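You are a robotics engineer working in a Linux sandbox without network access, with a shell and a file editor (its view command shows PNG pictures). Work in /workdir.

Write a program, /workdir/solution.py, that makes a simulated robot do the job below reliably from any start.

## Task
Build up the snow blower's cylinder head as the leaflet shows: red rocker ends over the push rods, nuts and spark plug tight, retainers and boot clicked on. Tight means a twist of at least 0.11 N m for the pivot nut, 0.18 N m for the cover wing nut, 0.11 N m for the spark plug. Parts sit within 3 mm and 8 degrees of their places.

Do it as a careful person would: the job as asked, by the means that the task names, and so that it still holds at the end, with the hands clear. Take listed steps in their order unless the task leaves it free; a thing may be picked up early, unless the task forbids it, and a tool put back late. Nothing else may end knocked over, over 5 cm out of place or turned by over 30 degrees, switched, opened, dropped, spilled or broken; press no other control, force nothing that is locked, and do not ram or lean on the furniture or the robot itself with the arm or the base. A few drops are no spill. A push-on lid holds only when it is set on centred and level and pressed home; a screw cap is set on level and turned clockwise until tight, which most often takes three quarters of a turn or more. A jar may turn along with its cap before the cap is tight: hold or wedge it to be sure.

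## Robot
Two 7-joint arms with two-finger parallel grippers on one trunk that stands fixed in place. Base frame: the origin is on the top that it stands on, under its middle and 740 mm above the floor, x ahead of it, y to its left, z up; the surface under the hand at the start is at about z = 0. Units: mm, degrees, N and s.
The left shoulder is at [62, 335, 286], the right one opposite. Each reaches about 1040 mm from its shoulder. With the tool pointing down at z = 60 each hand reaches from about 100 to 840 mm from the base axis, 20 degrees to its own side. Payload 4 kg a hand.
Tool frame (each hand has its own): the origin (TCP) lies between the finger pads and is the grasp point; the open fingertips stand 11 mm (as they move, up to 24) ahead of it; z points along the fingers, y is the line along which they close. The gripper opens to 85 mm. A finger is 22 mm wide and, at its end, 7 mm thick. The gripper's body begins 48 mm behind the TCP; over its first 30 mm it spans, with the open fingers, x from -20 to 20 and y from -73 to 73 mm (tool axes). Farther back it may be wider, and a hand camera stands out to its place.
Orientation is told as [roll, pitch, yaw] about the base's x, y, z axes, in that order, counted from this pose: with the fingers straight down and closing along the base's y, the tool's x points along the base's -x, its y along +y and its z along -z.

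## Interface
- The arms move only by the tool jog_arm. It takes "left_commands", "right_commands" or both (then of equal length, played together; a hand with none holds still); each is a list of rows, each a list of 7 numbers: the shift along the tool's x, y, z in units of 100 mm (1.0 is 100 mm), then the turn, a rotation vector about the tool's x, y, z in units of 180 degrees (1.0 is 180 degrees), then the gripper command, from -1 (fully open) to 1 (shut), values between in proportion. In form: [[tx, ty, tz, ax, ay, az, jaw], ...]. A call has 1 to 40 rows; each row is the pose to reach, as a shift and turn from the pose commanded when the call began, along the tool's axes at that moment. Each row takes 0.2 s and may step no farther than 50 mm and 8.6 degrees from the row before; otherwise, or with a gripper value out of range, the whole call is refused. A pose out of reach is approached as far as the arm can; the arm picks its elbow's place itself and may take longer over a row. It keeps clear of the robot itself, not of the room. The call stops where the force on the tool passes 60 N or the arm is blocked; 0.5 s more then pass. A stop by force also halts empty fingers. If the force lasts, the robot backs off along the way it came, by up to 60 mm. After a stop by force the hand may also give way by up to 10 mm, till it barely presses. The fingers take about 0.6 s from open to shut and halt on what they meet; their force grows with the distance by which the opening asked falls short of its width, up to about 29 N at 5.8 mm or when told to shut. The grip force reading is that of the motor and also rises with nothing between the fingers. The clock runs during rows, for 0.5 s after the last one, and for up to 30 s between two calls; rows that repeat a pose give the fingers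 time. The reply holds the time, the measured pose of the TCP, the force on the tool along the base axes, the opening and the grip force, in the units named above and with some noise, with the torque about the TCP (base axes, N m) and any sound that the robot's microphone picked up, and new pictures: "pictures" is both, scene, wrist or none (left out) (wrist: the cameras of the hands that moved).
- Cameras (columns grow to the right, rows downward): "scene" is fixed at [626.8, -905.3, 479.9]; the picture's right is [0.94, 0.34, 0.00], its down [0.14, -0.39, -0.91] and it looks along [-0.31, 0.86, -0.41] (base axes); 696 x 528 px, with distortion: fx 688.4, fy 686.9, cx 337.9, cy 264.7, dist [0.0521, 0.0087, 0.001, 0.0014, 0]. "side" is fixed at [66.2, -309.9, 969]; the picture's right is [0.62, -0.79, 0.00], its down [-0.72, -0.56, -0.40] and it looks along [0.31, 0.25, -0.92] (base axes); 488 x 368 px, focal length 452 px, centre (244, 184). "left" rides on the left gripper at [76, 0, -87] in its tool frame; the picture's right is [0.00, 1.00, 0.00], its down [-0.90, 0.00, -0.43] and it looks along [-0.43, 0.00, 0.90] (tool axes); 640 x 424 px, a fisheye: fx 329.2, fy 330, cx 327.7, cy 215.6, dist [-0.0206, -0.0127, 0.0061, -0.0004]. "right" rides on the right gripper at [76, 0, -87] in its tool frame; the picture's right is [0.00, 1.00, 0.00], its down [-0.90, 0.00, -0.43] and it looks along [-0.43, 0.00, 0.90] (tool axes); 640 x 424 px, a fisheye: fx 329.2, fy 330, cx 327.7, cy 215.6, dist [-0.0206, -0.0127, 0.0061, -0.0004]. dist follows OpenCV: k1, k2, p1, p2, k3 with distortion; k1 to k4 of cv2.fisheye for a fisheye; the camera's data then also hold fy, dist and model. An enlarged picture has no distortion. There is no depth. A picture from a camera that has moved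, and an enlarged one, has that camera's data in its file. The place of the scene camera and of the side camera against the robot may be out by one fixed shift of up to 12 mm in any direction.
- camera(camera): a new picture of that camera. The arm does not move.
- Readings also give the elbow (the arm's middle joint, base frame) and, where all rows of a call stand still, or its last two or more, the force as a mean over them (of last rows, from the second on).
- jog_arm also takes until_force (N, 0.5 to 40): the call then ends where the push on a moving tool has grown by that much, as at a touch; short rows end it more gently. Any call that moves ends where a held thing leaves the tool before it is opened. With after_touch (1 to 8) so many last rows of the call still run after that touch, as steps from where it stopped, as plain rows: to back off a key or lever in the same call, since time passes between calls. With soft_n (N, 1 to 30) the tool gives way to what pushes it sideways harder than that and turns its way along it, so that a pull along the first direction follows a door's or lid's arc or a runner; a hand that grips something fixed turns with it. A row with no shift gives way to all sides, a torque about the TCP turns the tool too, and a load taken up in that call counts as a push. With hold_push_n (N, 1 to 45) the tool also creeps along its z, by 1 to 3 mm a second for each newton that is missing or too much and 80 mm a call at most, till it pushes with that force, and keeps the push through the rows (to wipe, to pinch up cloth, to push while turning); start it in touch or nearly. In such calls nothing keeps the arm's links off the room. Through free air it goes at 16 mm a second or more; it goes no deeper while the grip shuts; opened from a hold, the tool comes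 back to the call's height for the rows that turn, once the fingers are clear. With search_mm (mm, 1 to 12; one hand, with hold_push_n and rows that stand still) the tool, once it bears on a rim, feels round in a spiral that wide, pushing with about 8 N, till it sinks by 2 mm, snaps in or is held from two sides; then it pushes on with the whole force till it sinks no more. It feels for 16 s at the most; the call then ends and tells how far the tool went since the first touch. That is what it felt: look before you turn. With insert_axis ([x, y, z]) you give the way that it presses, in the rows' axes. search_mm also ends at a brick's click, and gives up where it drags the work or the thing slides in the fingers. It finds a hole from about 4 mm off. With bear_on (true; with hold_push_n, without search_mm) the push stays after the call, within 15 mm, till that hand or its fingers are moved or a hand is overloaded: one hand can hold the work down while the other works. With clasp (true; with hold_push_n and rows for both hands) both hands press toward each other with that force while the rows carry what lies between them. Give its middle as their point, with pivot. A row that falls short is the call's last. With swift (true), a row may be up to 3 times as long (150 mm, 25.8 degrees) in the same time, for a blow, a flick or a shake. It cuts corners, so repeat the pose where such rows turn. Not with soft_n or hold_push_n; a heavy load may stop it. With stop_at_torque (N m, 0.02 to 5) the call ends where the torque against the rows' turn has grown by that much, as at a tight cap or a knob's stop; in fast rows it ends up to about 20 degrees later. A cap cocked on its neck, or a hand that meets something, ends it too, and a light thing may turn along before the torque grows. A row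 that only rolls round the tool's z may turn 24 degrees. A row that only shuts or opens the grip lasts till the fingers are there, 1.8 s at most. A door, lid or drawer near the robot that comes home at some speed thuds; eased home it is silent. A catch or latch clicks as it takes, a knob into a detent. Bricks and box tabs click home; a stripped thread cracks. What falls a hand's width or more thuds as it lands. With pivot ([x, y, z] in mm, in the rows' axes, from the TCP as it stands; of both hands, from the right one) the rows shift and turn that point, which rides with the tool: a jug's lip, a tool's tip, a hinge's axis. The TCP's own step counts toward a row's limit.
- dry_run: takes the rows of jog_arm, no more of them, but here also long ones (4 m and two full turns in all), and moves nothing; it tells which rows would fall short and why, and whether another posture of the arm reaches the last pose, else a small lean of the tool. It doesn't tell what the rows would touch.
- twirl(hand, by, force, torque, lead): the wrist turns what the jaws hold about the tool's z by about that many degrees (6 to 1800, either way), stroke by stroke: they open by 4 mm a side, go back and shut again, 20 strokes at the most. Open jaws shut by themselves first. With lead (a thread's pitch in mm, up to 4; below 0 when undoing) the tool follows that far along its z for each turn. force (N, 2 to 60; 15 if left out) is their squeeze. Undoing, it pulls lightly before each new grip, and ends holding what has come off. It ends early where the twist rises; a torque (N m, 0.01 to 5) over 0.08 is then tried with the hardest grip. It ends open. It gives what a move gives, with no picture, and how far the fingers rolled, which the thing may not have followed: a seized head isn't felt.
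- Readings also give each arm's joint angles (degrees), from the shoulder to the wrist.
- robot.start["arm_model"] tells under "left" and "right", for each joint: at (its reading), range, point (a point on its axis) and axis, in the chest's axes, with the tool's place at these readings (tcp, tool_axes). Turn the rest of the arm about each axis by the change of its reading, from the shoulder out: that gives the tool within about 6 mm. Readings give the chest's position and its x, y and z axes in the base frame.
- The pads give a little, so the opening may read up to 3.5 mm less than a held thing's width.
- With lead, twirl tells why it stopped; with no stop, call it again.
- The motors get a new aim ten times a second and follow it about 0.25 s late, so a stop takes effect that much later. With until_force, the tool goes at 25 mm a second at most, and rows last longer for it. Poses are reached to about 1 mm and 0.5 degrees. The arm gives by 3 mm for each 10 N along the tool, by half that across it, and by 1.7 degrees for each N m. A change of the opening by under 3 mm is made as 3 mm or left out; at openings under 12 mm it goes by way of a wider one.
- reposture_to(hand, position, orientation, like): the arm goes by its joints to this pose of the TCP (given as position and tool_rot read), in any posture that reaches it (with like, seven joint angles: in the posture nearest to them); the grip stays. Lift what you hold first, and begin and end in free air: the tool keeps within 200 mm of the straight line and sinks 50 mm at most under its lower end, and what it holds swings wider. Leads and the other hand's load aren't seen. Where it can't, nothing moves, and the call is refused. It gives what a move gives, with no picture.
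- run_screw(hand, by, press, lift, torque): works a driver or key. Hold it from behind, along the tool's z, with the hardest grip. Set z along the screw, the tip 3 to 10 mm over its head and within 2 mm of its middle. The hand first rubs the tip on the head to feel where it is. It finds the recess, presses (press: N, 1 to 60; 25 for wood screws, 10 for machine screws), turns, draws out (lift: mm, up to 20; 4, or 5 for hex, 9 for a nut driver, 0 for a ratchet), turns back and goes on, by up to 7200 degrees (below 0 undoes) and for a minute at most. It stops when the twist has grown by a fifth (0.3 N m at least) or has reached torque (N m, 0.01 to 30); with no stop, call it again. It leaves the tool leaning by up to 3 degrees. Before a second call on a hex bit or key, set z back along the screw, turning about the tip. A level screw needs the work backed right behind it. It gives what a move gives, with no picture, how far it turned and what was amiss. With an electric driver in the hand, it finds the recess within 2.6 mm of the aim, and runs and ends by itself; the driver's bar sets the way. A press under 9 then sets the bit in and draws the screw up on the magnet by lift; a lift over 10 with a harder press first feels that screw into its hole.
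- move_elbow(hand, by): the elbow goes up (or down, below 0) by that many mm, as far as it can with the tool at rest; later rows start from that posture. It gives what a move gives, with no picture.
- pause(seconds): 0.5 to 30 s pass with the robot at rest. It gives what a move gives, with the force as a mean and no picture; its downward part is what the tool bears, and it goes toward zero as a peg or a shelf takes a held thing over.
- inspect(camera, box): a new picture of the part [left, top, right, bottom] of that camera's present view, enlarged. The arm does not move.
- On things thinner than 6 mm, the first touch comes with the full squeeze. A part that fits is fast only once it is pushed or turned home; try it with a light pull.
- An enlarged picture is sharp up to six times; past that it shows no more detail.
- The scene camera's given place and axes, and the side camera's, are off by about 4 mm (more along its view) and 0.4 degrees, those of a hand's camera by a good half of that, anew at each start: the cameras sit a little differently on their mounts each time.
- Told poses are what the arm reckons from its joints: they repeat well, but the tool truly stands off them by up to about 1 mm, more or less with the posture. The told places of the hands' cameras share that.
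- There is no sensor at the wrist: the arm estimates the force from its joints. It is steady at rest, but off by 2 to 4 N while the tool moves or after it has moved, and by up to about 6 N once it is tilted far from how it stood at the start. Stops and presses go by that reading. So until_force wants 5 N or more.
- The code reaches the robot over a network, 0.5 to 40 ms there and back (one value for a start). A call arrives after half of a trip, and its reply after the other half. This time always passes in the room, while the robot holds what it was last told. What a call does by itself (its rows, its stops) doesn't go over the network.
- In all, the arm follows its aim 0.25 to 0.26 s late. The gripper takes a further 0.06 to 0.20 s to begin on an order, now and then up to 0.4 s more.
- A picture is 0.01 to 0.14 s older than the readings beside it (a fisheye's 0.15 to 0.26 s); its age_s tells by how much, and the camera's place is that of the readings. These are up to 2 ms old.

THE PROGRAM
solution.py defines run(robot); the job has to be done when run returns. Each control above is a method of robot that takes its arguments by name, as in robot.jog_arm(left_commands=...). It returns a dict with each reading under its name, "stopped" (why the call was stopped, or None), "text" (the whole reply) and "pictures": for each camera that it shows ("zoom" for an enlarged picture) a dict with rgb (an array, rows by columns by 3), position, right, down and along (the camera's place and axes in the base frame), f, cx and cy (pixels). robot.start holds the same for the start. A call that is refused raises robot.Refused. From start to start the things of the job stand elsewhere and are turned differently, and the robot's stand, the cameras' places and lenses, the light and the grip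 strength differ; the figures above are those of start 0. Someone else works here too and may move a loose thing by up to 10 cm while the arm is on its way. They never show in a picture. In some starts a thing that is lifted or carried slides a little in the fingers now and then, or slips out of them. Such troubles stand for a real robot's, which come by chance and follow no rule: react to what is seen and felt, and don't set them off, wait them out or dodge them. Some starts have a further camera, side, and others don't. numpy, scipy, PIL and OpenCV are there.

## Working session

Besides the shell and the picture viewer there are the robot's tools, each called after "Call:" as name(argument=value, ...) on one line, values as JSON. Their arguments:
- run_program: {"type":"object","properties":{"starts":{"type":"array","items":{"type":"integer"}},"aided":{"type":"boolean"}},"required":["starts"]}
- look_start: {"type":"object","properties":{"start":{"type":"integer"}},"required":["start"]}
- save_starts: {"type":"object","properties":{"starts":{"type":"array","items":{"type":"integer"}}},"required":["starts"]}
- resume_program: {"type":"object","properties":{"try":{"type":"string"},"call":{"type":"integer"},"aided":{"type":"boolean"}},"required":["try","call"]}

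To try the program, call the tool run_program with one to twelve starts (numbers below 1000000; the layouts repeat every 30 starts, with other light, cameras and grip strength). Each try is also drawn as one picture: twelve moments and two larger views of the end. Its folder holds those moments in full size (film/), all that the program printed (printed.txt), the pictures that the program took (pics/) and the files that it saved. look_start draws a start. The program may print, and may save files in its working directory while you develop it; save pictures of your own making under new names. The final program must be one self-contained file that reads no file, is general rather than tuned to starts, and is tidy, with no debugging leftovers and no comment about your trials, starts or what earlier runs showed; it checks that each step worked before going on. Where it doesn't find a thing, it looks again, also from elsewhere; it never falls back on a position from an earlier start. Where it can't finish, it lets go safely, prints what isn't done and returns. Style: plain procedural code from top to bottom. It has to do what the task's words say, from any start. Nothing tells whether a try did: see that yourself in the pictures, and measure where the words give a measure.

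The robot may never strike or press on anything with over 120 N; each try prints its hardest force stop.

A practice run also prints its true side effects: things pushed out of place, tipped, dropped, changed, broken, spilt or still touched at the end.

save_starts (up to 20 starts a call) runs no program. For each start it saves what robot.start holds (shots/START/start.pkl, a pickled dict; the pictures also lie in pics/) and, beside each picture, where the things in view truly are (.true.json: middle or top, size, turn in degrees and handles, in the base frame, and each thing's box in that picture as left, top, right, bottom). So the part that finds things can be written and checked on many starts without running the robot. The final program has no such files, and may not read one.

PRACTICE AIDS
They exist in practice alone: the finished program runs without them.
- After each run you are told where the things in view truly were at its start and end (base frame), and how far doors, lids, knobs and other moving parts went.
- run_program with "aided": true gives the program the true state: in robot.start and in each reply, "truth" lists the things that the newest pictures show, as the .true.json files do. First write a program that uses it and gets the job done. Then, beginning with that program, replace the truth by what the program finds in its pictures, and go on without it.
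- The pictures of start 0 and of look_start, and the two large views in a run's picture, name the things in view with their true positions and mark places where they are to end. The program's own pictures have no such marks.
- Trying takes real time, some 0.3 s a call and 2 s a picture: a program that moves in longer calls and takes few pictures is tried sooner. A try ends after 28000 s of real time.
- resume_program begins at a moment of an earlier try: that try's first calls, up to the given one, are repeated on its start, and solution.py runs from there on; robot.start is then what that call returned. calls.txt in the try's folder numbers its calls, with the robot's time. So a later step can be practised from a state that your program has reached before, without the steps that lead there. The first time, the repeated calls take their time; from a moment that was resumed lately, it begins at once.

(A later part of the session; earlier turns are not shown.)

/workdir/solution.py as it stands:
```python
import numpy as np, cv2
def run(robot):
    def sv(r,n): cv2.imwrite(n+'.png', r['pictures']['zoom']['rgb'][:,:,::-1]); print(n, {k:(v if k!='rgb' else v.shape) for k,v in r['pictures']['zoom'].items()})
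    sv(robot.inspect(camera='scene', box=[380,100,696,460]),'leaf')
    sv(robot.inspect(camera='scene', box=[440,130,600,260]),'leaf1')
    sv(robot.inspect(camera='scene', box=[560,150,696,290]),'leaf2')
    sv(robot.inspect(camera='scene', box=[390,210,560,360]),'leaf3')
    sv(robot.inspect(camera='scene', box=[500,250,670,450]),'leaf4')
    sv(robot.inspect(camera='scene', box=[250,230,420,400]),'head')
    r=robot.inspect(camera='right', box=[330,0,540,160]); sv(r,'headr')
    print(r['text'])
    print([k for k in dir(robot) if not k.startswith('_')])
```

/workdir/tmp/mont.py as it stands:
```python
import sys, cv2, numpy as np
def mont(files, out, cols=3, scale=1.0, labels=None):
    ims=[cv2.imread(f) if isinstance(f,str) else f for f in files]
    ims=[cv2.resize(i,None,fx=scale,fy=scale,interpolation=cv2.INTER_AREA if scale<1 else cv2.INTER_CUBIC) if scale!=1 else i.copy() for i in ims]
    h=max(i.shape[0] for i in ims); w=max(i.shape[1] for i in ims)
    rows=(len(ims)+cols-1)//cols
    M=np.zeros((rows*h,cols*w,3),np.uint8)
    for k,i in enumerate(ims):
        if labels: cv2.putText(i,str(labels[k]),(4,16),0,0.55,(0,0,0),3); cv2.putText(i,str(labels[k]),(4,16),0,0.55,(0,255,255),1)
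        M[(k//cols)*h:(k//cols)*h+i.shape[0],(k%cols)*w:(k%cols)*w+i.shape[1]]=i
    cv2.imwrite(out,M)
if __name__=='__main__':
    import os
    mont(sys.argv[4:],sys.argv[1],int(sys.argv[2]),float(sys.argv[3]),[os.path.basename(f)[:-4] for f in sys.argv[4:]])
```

View /workdir/tmp/m.png

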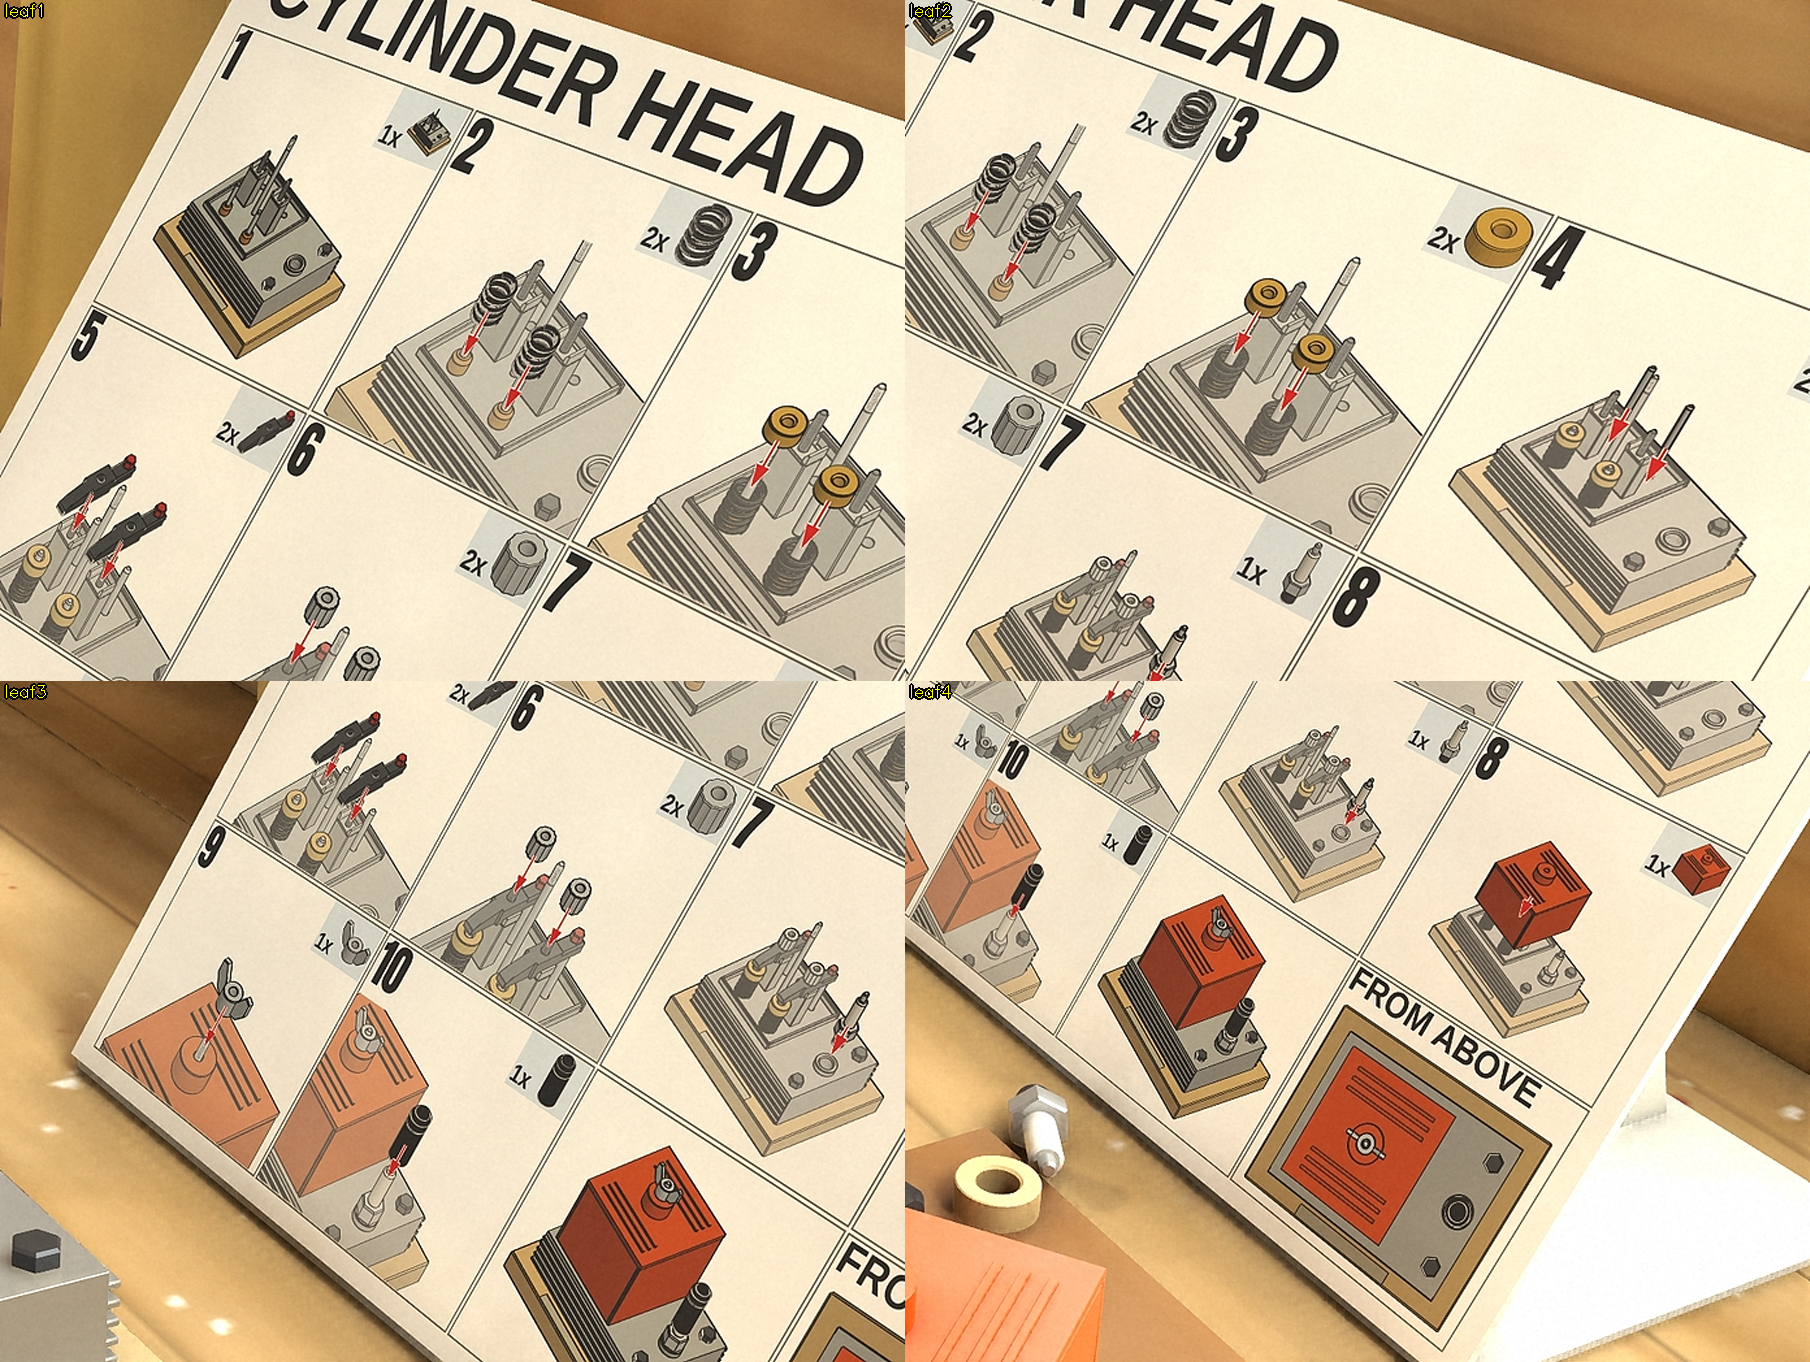

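View /workdir/tmp/m2.png

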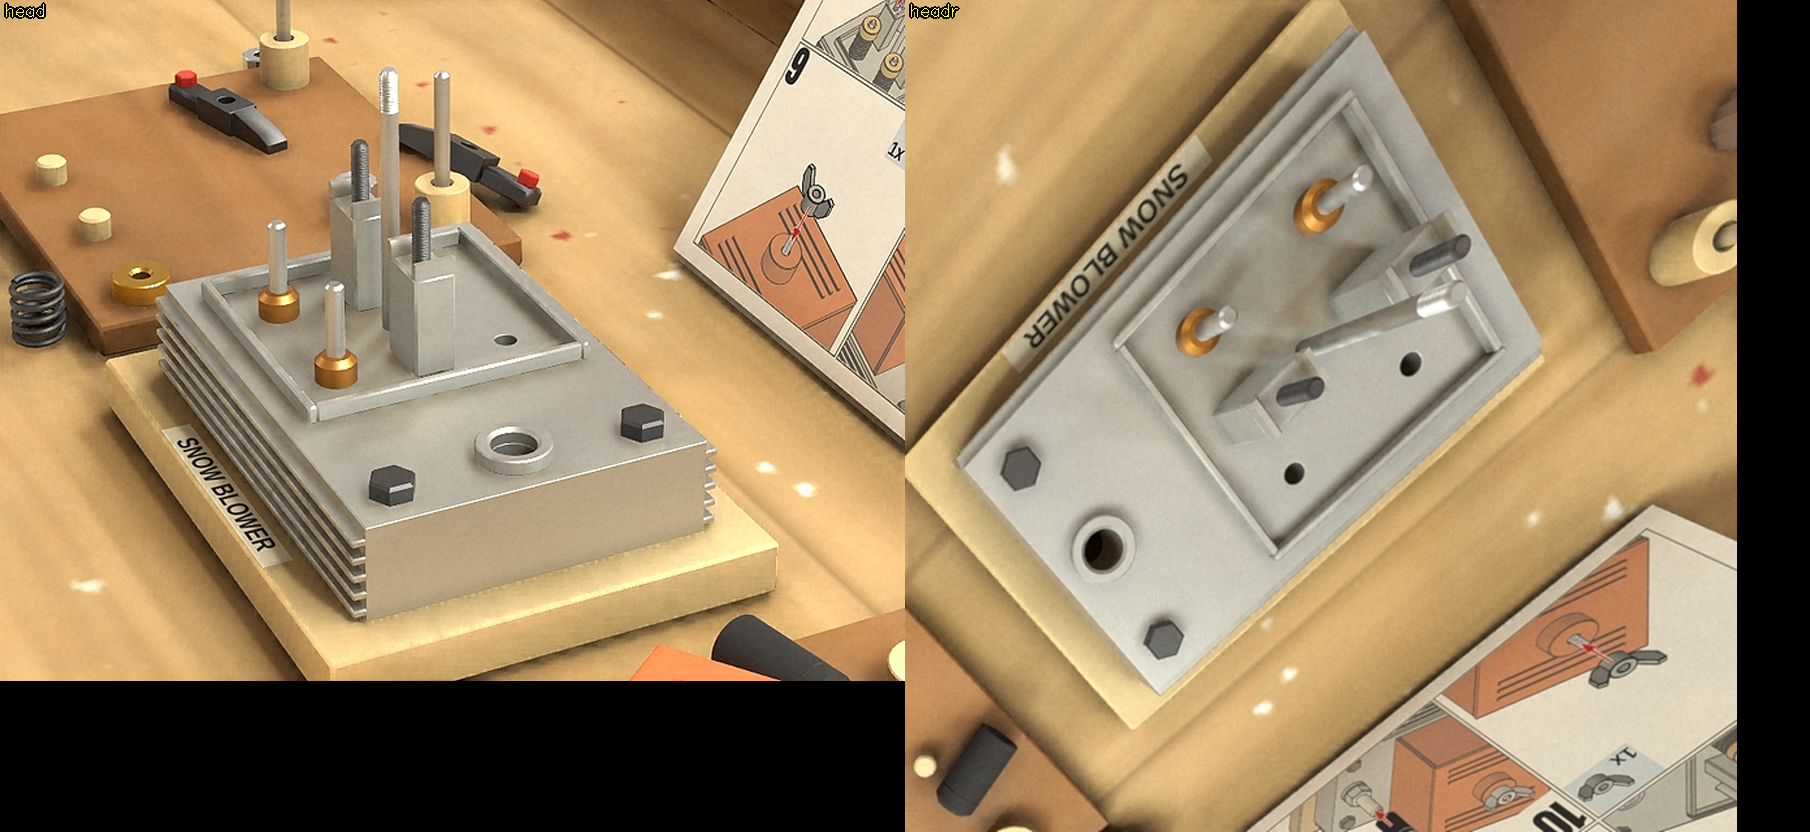

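```bash
cd /workdir; mkdir -p dev; cat > dev/lib0.py <<'E'
import numpy as np, cv2, pickle, time
from scipy.spatial.transform import Rotation as Rot
R0=np.diag([-1.,1,-1])
def rotm(rpy): return Rot.from_euler('xyz',rpy,degrees=True).as_matrix()@R0
def rpy(R): return Rot.from_matrix(R@R0).as_euler('xyz',degrees=True)
def rv(v): return Rot.from_rotvec(np.radians(v)).as_matrix()
def unit(v): v=np.asarray(v,float); return v/np.linalg.norm(v)
S={}
def init(robot):
    S['robot']=robot; S['r']=robot.start; S['jaw']={'left':-1,'right':-1}; S['cmd']={h:pose(h) for h in('left','right')}; S['n']=0
def pose(h): r=S['r']; return np.array(r[h+'_position'],float),rotm(r[h+'_tool_rot'])
def jawcmd(gap): return float(np.clip(1-2*gap/85.3,-1,1))
def show(h,tag=''):
    r=S['r']; print(tag,'t',r['clock'],'p',r[h+'_position'],'rot',r[h+'_tool_rot'],'F',r[h+'_contact_force'],'T',r[h+'_torque'],'gap',r[h+'_finger_gap'],r[h+'_grasp_force'],'q',r[h+'_joint angles'],'stop',r['stopped'],extra(r))
def extra(r):
    keys=('clock','left_','right_','chest ')
    return [l for l in r['text'].split('\n') if not l.startswith(keys)]
def call(name,**kw):
    r=getattr(S['robot'],name)(**kw); S['n']+=1
    if 'clock' in r: S['r']=r
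    return r
def sync(h): S['cmd'][h]=pose(h)
def move(h,p=None,R=None,gap=None,step=40,turn=8,hold=0,**kw):
    p0,Rc=S['cmd'][h]
    p=p0 if p is None else np.array(p,float); R=Rc if R is None else R
    if gap is not None: S['jaw'][h]=jawcmd(gap)
    d=Rc.T@(p-p0); w=np.degrees(Rot.from_matrix(Rc.T@R).as_rotvec())
    n=int(max(1,np.ceil(np.linalg.norm(d)/step),np.ceil(np.linalg.norm(w)/turn)))
    if n+hold>40:
        k=(40-hold)/n*0.9
        move(h,p0+(p-p0)*k,Rc@rv(w*k),step=step,turn=turn,**kw)
        if S['r']['stopped']: return S['r']
        return move(h,p,R,step=step,turn=turn,hold=hold,**kw)
    rows=[[*(d*i/n/100),*(w*i/n/180),S['jaw'][h]] for i in list(range(1,n+1))+[n]*hold]
    r=call('jog_arm',**{h+'_commands':[[float(x) for x in q] for q in rows]},**kw)
    S['cmd'][h]=(p,R)
    if r['stopped'] or 'hold_push_n' in kw or 'soft_n' in kw: sync(h)
    return r
def down(yaw,pitch=0,roll=0): return rv([0,0,yaw])@rv([0,pitch,0])@rv([roll,0,0])@R0
def project(c,P):
    P=np.asarray(P,float); X=(P-c['position'])@np.array([c['right'],c['down'],c['along']]).T
    x,y=X[...,0]/X[...,2],X[...,1]/X[...,2]
    if c.get('model')=='fisheye':
        r=np.hypot(X[...,0],X[...,1])+1e-9; t=np.arctan2(r,X[...,2]); k=c['dist']
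        td=t*(1+k[0]*t**2+k[1]*t**4+k[2]*t**6+k[3]*t**8); x,y=X[...,0]/r*td,X[...,1]/r*td
    elif 'dist' in c:
        k1,k2,p1,p2,k3=c['dist']; r2=x*x+y*y; g=1+k1*r2+k2*r2**2+k3*r2**3
        x,y=x*g+2*p1*x*y+p2*(r2+2*x*x),y*g+p1*(r2+2*y*y)+2*p2*x*y
    return np.stack([c['f']*x+c['cx'],c.get('fy',c['f'])*y+c['cy']],-1)
def save(name,pic,r=None):
    cv2.imwrite(name+'.png',pic['rgb'][:,:,::-1]); d={k:v for k,v in pic.items() if k!='rgb'}
    d['state']={k:v for k,v in S['r'].items() if k not in('pictures','text','arm_model')}
    if r is not None: d['truth']=r.get('truth')
    pickle.dump(d,open(name+'.pkl','wb'))
def handcam(h):
    c=dict(S['robot'].start['pictures'][h]) if h in S['robot'].start.get('pictures',{}) else dict(f=329.2,fy=330,cx=327.7,cy=215.6,dist=[-0.0206,-0.0127,0.0061,-0.0004],model='fisheye')
    p,R=pose(h)
    c.update(position=p+R@[76,0,-87],right=R@[0,1,0],down=R@unit([-.9026,0,-.4305]),along=R@unit([-.4305,0,.9026]))
    return c
def zoom(cam,P,rad,name=None):
    c=handcam(cam) if cam in('left','right') else S['robot'].start['pictures'][cam]
    u,v=project(c,P); s=rad*c['f']/np.linalg.norm(P-c['position'])
    W,H=(640,424) if cam in('left','right') else c['rgb'].shape[1::-1]
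    r=call('inspect',camera=cam,box=[int(max(0,u-s)),int(max(0,v-s)),int(min(W,u+s)),int(min(H,v+s))])
    if name: save(name,r['pictures']['zoom'],r)
    return r['pictures']['zoom']
def photo(cam,name=None):
    r=call('camera',camera=cam)
    if name: save(name,r['pictures'][cam],r)
    return r['pictures'][cam]
def lookpose(P,R,dist):
    return np.array(P,float)-R@unit([-.4305,0,.9026])*dist-R@[76,0,-87]
E
cat > dev/e1.py <<'E'
def run(robot):
    init(robot); h='right'; t0=time.time()
    print(robot.start['truth'])
    move('left',[300,330,400]); show('left'); print(time.time()-t0)
    zoom('scene',pose(h)[0]+[0,0,60],130,'grip0'); print(time.time()-t0)
    H=np.array([354,-170,60.])
    for k,(yaw,pit) in enumerate([(0,0),(45,0),(90,0),(135,0),(180,0),(180,25),(90,25),(0,-15)]):
        R=down(yaw,pit)
        move(h,lookpose(H,R,290),R,hold=1); show(h,k); print(S['cmd'][h][0],time.time()-t0)
        zoom(h,H,120,f'head{k}'); zoom(h,H+[-15,15,30],65,f'headz{k}')
        if k==2: photo(h,'full2'); zoom('scene',pose(h)[0]+[0,0,60],130,'grip2')
    print(time.time()-t0)
    d=robot.dry_run(right_commands=[[0,0,0,0,0,.9,-1],[5,0,0,0,0,0,-1],[-9,0,0,0,0,0,-1]]); print(d)
E
cat dev/lib0.py dev/e1.py > solution.py
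```

```text
(no output)
```

Call:
run_program(starts=[0], aided=true)

```text
start 0: the program ran to its end; ended at 19 s after 29 calls; force stops 0; side effects: none; picture: runs/004_start0/film.png
truly, at the start (base frame, mm): cylinder head middle [354.0, -170.0, 72.0], turned -45.0 degrees; valve spring middle [139.0, -81.0, 11.0], turned -70.0 degrees; push rod middle [187.0, 110.0, 45.0], turned -45.0 degrees; rocker arm middle [182.0, 60.0, 19.0], turned 59.0 degrees; valve spring middle [183.0, -112.0, 11.0], turned 39.0 degrees; push rod middle [301.0, -4.0, 45.0], turned -45.0 degrees; rocker arm middle [289.0, 56.0, 15.0], turned -103.0 degrees; valve cover middle [522.0, -390.0, 52.0], turned -99.0 degrees; spring retainer middle [81.0, 17.0, 16.0], turned 26.0 degrees; pivot nut middle [167.0, 132.0, 7.0], turned -173.0 degrees; spring retainer middle [214.0, -90.0, 16.0], turned -45.0 degrees; pivot nut middle [263.0, 1.0, 19.0], turned -141.0 degrees; cover wing nut middle [414.0, -341.0, 9.0], turned 160.0 degrees; spark plug middle [543.0, -194.0, 14.0], turned 15.0 degrees; plug boot middle [495.0, -258.0, 22.0], turned 58.0 degrees; parts board middle [541.0, -329.0, 12.0], turned -45.0 degrees
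truly, at the end (base frame, mm): cylinder head middle [354.0, -170.0, 72.0], turned -45.0 degrees; valve spring middle [139.0, -81.0, 11.0], turned -70.0 degrees; push rod middle [187.0, 110.0, 45.0], turned -45.0 degrees; rocker arm middle [182.0, 60.0, 19.0], turned 59.0 degrees; valve spring middle [183.0, -112.0, 11.0], turned 39.0 degrees; push rod middle [301.0, -4.0, 45.0], turned -45.0 degrees; rocker arm middle [289.0, 56.0, 15.0], turned -103.0 degrees; valve cover middle [522.0, -390.0, 52.0], turned -99.0 degrees; spring retainer middle [81.0, 17.0, 16.0], turned 26.0 degrees; pivot nut middle [167.0, 132.0, 7.0], turned -173.0 degrees; spring retainer middle [214.0, -90.0, 16.0], turned -45.0 degrees; pivot nut middle [263.0, 1.0, 19.0], turned -141.0 degrees; cover wing nut middle [414.0, -341.0, 9.0], turned 160.0 degrees; spark plug middle [543.0, -194.0, 14.0], turned 15.0 degrees; plug boot middle [495.0, -258.0, 22.0], turned 58.0 degrees; parts board middle [202.0, 11.0, 16.0], turned -45.0 degrees
bout the base axes)', 'right hand would fall short': 'row 2, 3 (row 2: the arm would meet the other arm; short by 271.0 mm and 87.0 degrees; no clear posture reaches the last pose from here; it does with the tool turned by [-17.0, -24.0, 5.0] degrees about the base axes)', 'truth': [{'name': 'cylinder head', 'centre': [354.0, -170.0, 72.0], 'size': [200.0, 150.0, 144.0], 'yaw': -45.0, 'tilt': 0, 'foot_top_z': [0.0, 144.0]}, {'name': 'valve spring', 'centre': [139.0, -81.0, 11.0], 'size': [20.0, 20.0, 22.0], 'yaw': -70.0, 'tilt': 0, 'foot_top_z': [0.0, 22.0]}, {'name': 'push rod', 'centre': [187.0, 110.0, 45.0], 'size': [6.0, 6.0, 66.0], 'yaw': -45.0, 'tilt': 0, 'foot_top_z': [12.0, 78.0]}, {'name': 'rocker arm', 'centre': [182.0, 60.0, 19.0], 'size': [14.0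, 72.0, 13.0], 'yaw': 59.0, 'tilt': 0, 'foot_top_z': [12.0, 25.0]}, {'name': 'valve spring', 'centre': [183.0, -112.0, 11.0], 'size': [20.0, 20.0, 22.0], 'yaw': 39.0, 'tilt': 0, 'foot_top_z': [0.0, 22.0]}, {'name': 'push rod', 'centre': [301.0, -4.0, 45.0], 'size': [6.0, 6.0, 66.0], 'yaw': -45.0, 'tilt': 0, 'foot_top_z': [12.0, 78.0]}, {'name': 'rocker arm', 'centre': [289.0, 56.0, 15.0], 'size': [14.0, 72.0, 13.0], 'yaw': -103.0, 'tilt': 24, 'foot_top_z': [0.0, 31.0]}, {'name': 'valve cover', 'centre': [522.0, -390.0, 52.0], 'size': [102.0, 106.0, 79.0], 'yaw': -99.0, 'tilt': 0, 'foot_top_z': [12.0, 91.0]}, {'name': 'spring retainer', 'centre': [81.0, 17.0, 16.0], 'size': [22.0, 22.0, 8.0], 'yaw': 26.0, 'tilt': 0, 'foot_top_z': [12.0, 20.0]}, {'name': 'pivot nut', 'centre': [167.0, 132.0, 7.0], 'size': [17.0, 17.0, 13.0], 'yaw': -173.0, 'tilt': 0, 'foot_top_z': [0.0, 13.0]}, {'name': 'spring retainer', 'centre': [214.0, -90.0, 16.0], 'size': [22.0, 22.0, 8.0], 'yaw': -45.0, 'tilt': 0, 'foot_top_z': [12.0, 20.0]}, {'name': 'pivot nut', 'centre': [263.0, 1.0, 19.0], 'size': [17.0, 17.0, 13.0], 'yaw': -141.0, 'tilt': 0, 'foot_top_z': [12.0, 25.0]}, {'name': 'cover wing nut', 'centre': [414.0, -341.0, 9.0], 'size': [37.0, 16.0, 18.0], 'yaw': 160.0, 'tilt': 0, 'foot_top_z': [0.0, 19.0]}, {'name': 'spark plug', 'centre': [543.0, -194.0, 14.0], 'size': [20.0, 23.0, 60.0], 'yaw': 15.0, 'tilt': 80, 'foot_top_z': [-3.0, 32.0]}, {'name': 'plug boot', 'centre': [495.0, -258.0, 22.0], 'size': [20.0, 20.0, 40.0], 'yaw': 58.0, 'tilt': 90, 'foot_top_z': [9.0, 35.0]}, {'name': 'parts board', 'centre': [202.0, 11.0, 16.0], 'size': [200.0, 170.0, 32.0], 'yaw': -45.0, 'tilt': 0, 'foot_top_z': [0.0, 32.0]}], 'pictures': {}}
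```

```bash
cd /workdir; R=runs/004_start0; tail -n +2 $R/printed.txt | cut -c1-420; python3 tmp/mont.py tmp/m.png 4 0.75 $R/head[0-7].png; python3 tmp/mont.py tmp/m2.png 2 1.2 $R/grip?.png $R/full2.png $R/headz2.png
```

```text
 t 2.4 p [299.8, 330.6, 400.4] rot [-0.2, -0.1, 0.0] F [0.2, -0.3, 0.1] T [0.15, -0.02, -0.12] gap 85.3 0.1 q [20.3, -11.2, 16.0, 98.8, 2.9, 91.8, 175.5] stop None ["left joints allow a turn about the tool's z of: [0.0, -360.0]"]
1.828512191772461
3.5522830486297607
0 t 4.4 p [304.5, -170.2, 234.1] rot [-0.1, -0.2, 0.1] F [0.6, -1.3, 0.1] T [0.2, -0.14, -0.01] gap 85.3 0.1 q [-34.3, 21.7, -85.8, 116.4, 24.5, 64.0, 117.6] stop None ["right joints allow a turn about the tool's z of: [320.0, -110.0]"]
[ 305.15606179 -170.          234.75177381] 5.045928478240967
1 t 6.5 p [319.5, -204.4, 234.1] rot [-0.2, -0.1, 45.2] F [-0.4, -1.0, -0.8] T [0.19, -0.14, 0.01] gap 85.3 0.1 q [-40.0, 36.0, -99.0, 117.0, 37.5, 73.4, 151.7] stop None ["right joints allow a turn about the tool's z of: [360.0, -60.0]"]
[ 319.46212007 -204.53787993  234.75177381] 9.622577667236328
2 t 8.5 p [354.5, -218.6, 233.7] rot [0.0, -0.1, 90.1] F [0.8, 0.1, -0.7] T [0.06, 0.03, 0.03] gap 85.3 0.1 q [-28.7, 64.4, -117.2, 113.3, 55.1, 101.9, 175.5] stop None ["right joints allow a turn about the tool's z of: [360.0, -10.0]"]
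[ 354.         -218.84393821  234.75177381] 14.661932945251465
3 t 9.7 p [361.0, -214.2, 233.8] rot [0.0, -0.2, 101.2] F [0.9, -1.1, 0.1] T [0.29, 0.19, 0.05] gap 85.3 0.0 q [-19.4, 75.9, -128.3, 112.4, 59.3, 117.5, 175.6] stop None ['right hand out of reach, approached as far as the arm can: row 2 (row 2: joint 6, 7 at its end (1 is at the shoulder); short by 5.0 mm and 4.0 degrees)', "right joints allow a turn about the tool's z of: [360.0, 0.0]"]
[ 388.53787993 -204.53787993  234.75177381] 21.40336585044861
4 t 10.6 p [361.0, -214.1, 234.0] rot [-0.1, -0.1, 101.1] F [0.9, -1.1, 0.2] T [0.29, 0.2, 0.06] gap 85.3 0.0 q [-19.4, 75.8, -128.2, 112.4, 59.3, 117.4, 175.5] stop None ['right hand out of reach, approached as far as the arm can: row 1 (row 1: joint 6, 7 at its end (1 is at the shoulder); short by 7.0 mm and 7.0 degrees)', "right joints allow a turn about the tool's z of: [360.0, 0.0]"]
[ 402.84393821 -170.          234.75177381] 24.937706470489502
5 t 12.3 p [344.2, -136.9, 238.7] rot [-0.4, 25.1, 100.9] F [2.5, -1.2, 1.3] T [0.35, 0.33, -0.09] gap 85.3 0.0 q [5.4, 57.1, -95.0, 99.7, 54.7, 113.9, 174.3] stop None ["right joints allow a turn about the tool's z of: [360.0, 0.0]"]
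[ 324.41435066 -170.          239.02123366] 29.126679182052612
6 t 15.5 p [379.8, -160.6, 238.4] rot [-0.2, 24.6, 11.2] F [-0.5, -0.4, -1.8] T [0.21, -0.19, 0.12] gap 85.3 0.1 q [-14.1, 52.8, -79.2, 85.0, 32.0, 99.1, 125.2] stop None ["right joints allow a turn about the tool's z of: [360.0, -70.0]"]
[ 354.         -140.41435066  239.02123366] 35.21342468261719
7 t 19.0 p [332.7, -75.2, 215.1] rot [0.4, -15.1, -78.7] F [0.2, 0.2, -1.1] T [0.08, 0.0, 0.01] gap 85.3 0.1 q [19.5, 29.1, -48.5, 99.2, 31.2, 76.3, 23.1] stop None ["right joints allow a turn about the tool's z of: [220.0, -190.0]"]
[ 261.5912914  -170.          216.15551007] 41.043795585632324
44.678536891937256
{'stopped': None, 'text': 'right hand would fall short: row 2, 3 (row 2: the arm would meet the other arm; short by 271.0 mm and 87.0 degrees; no clear posture reaches the last pose from here; it does with the tool turned by [-17.0, -24.0, 5.0] degrees about the base axes)', 'right hand would fall short': 'row 2, 3 (row 2: the arm would meet the other arm; short by 271.0 mm and 87.0 degrees; no clear posture reaches 
```

View /workdir/tmp/m.png

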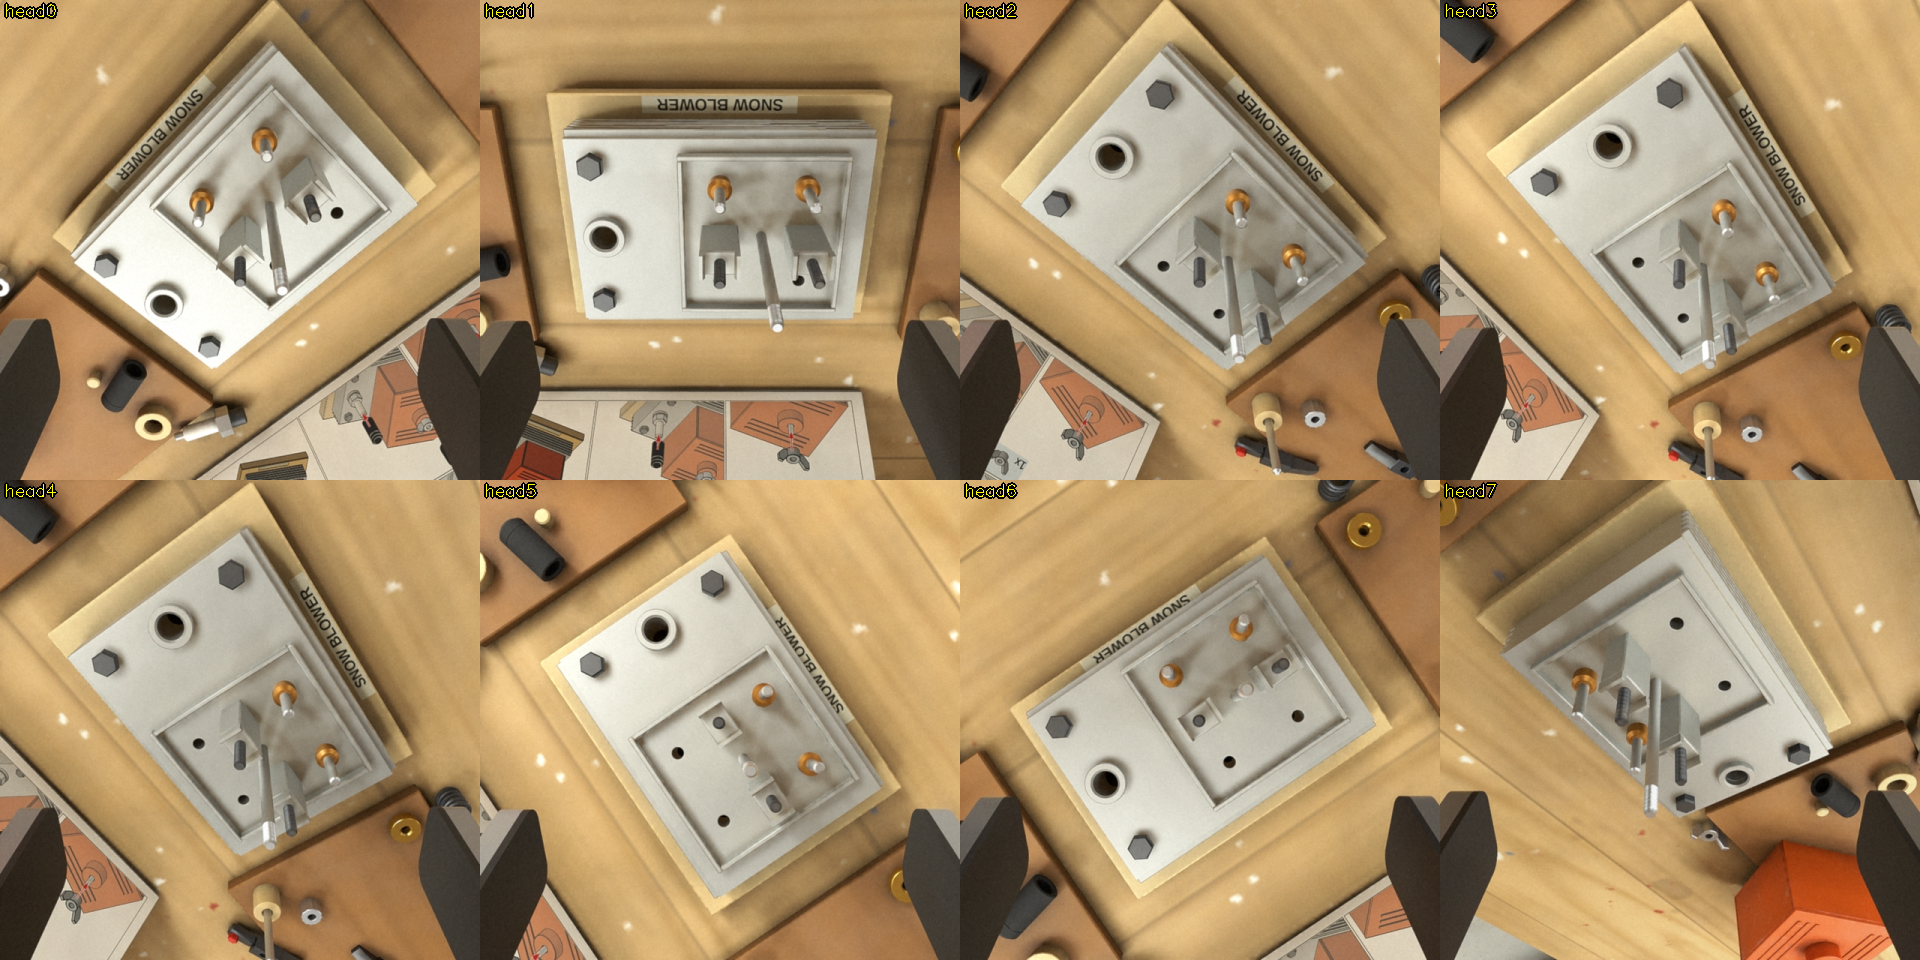

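View /workdir/tmp/m2.png

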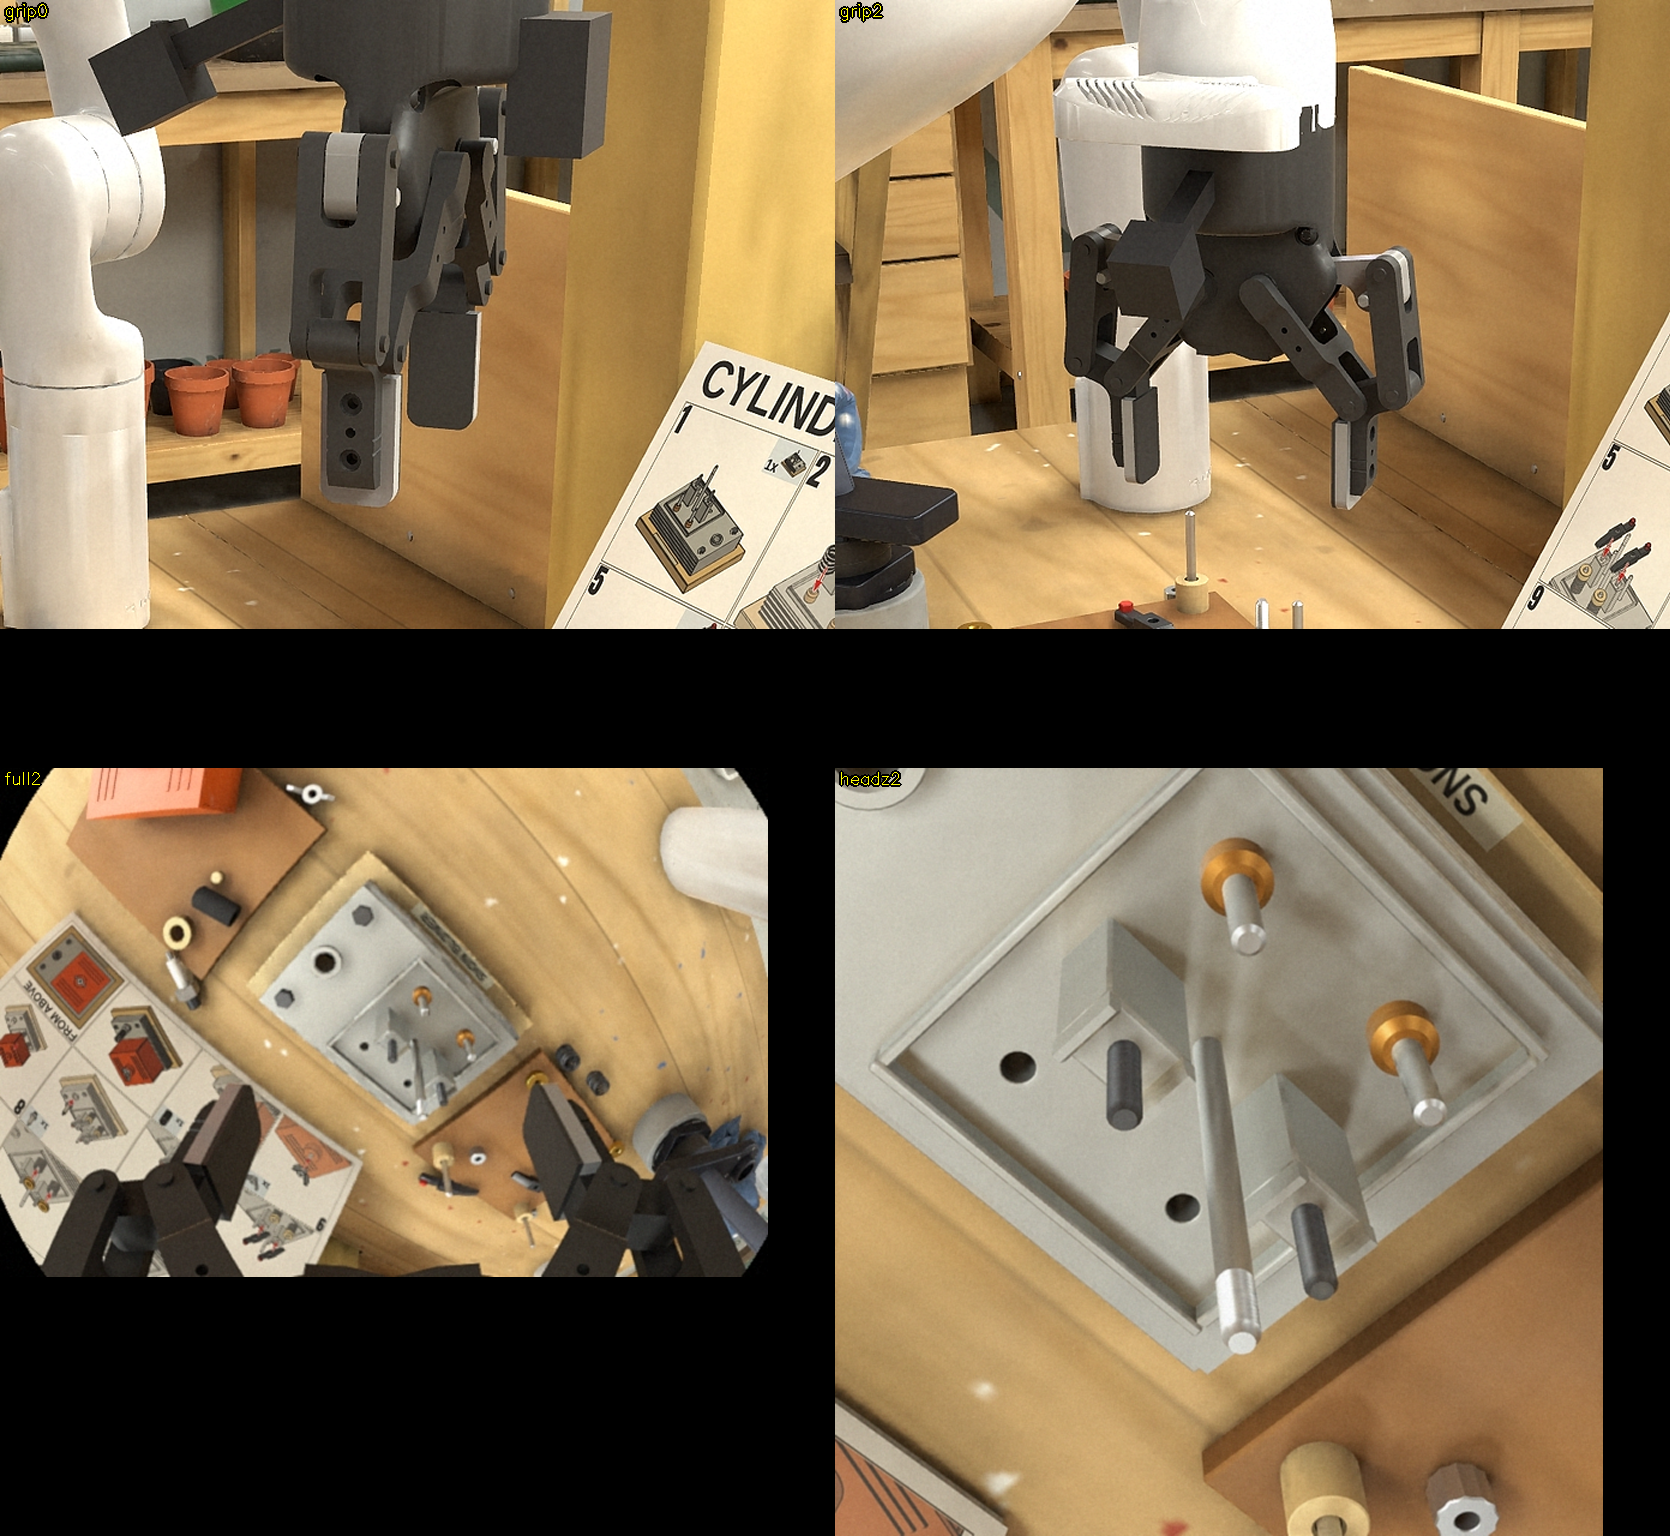

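```bash
cd /workdir; cat > dev/e2.py <<'E'
def run(robot):
    init(robot); h='right'; t0=time.time()
    T=robot.start['truth']
    move('left',[330,330,420])
    zoom('scene',np.array([0,0,90.]),130,'pole')
    move(h,[380,-250,260],down(-30))
    k=0
    for t in sorted(T,key=lambda t:t['centre'][1]):
        P=np.array(t['centre'])
        if t['name'] in('cylinder head','parts board') or np.hypot(*P[:2])<130: continue
        if t['name']=='push rod' and P[0]<250: continue
        n=t['name'].split()[-1]; big=n in('cover','rod')
        for j,(yaw,pit) in enumerate([(-100,20),(-20,0)] if P[1]>-150 else [(-45,20),(25,0)]):
            R=down(yaw,pit)
            q=lookpose(P,R,240 if big or P[1]<-150 else 200)
            if j==0:
                move(h,[*S['cmd'][h][0][:2],200]); move(h,[*q[:2],200],R)
            move(h,q,R,hold=1)
            zoom(h,P,{'cover':90,'arm':45,'plug':40,'rod':45}.get(n,28),f'p{k:02d}_{n}_{j}')
        k+=1
    print('real',time.time()-t0,'sim',S['r']['clock'],'start',t0%10000)
E
cat dev/lib0.py dev/e2.py > solution.py
```

```text
(no output)
```

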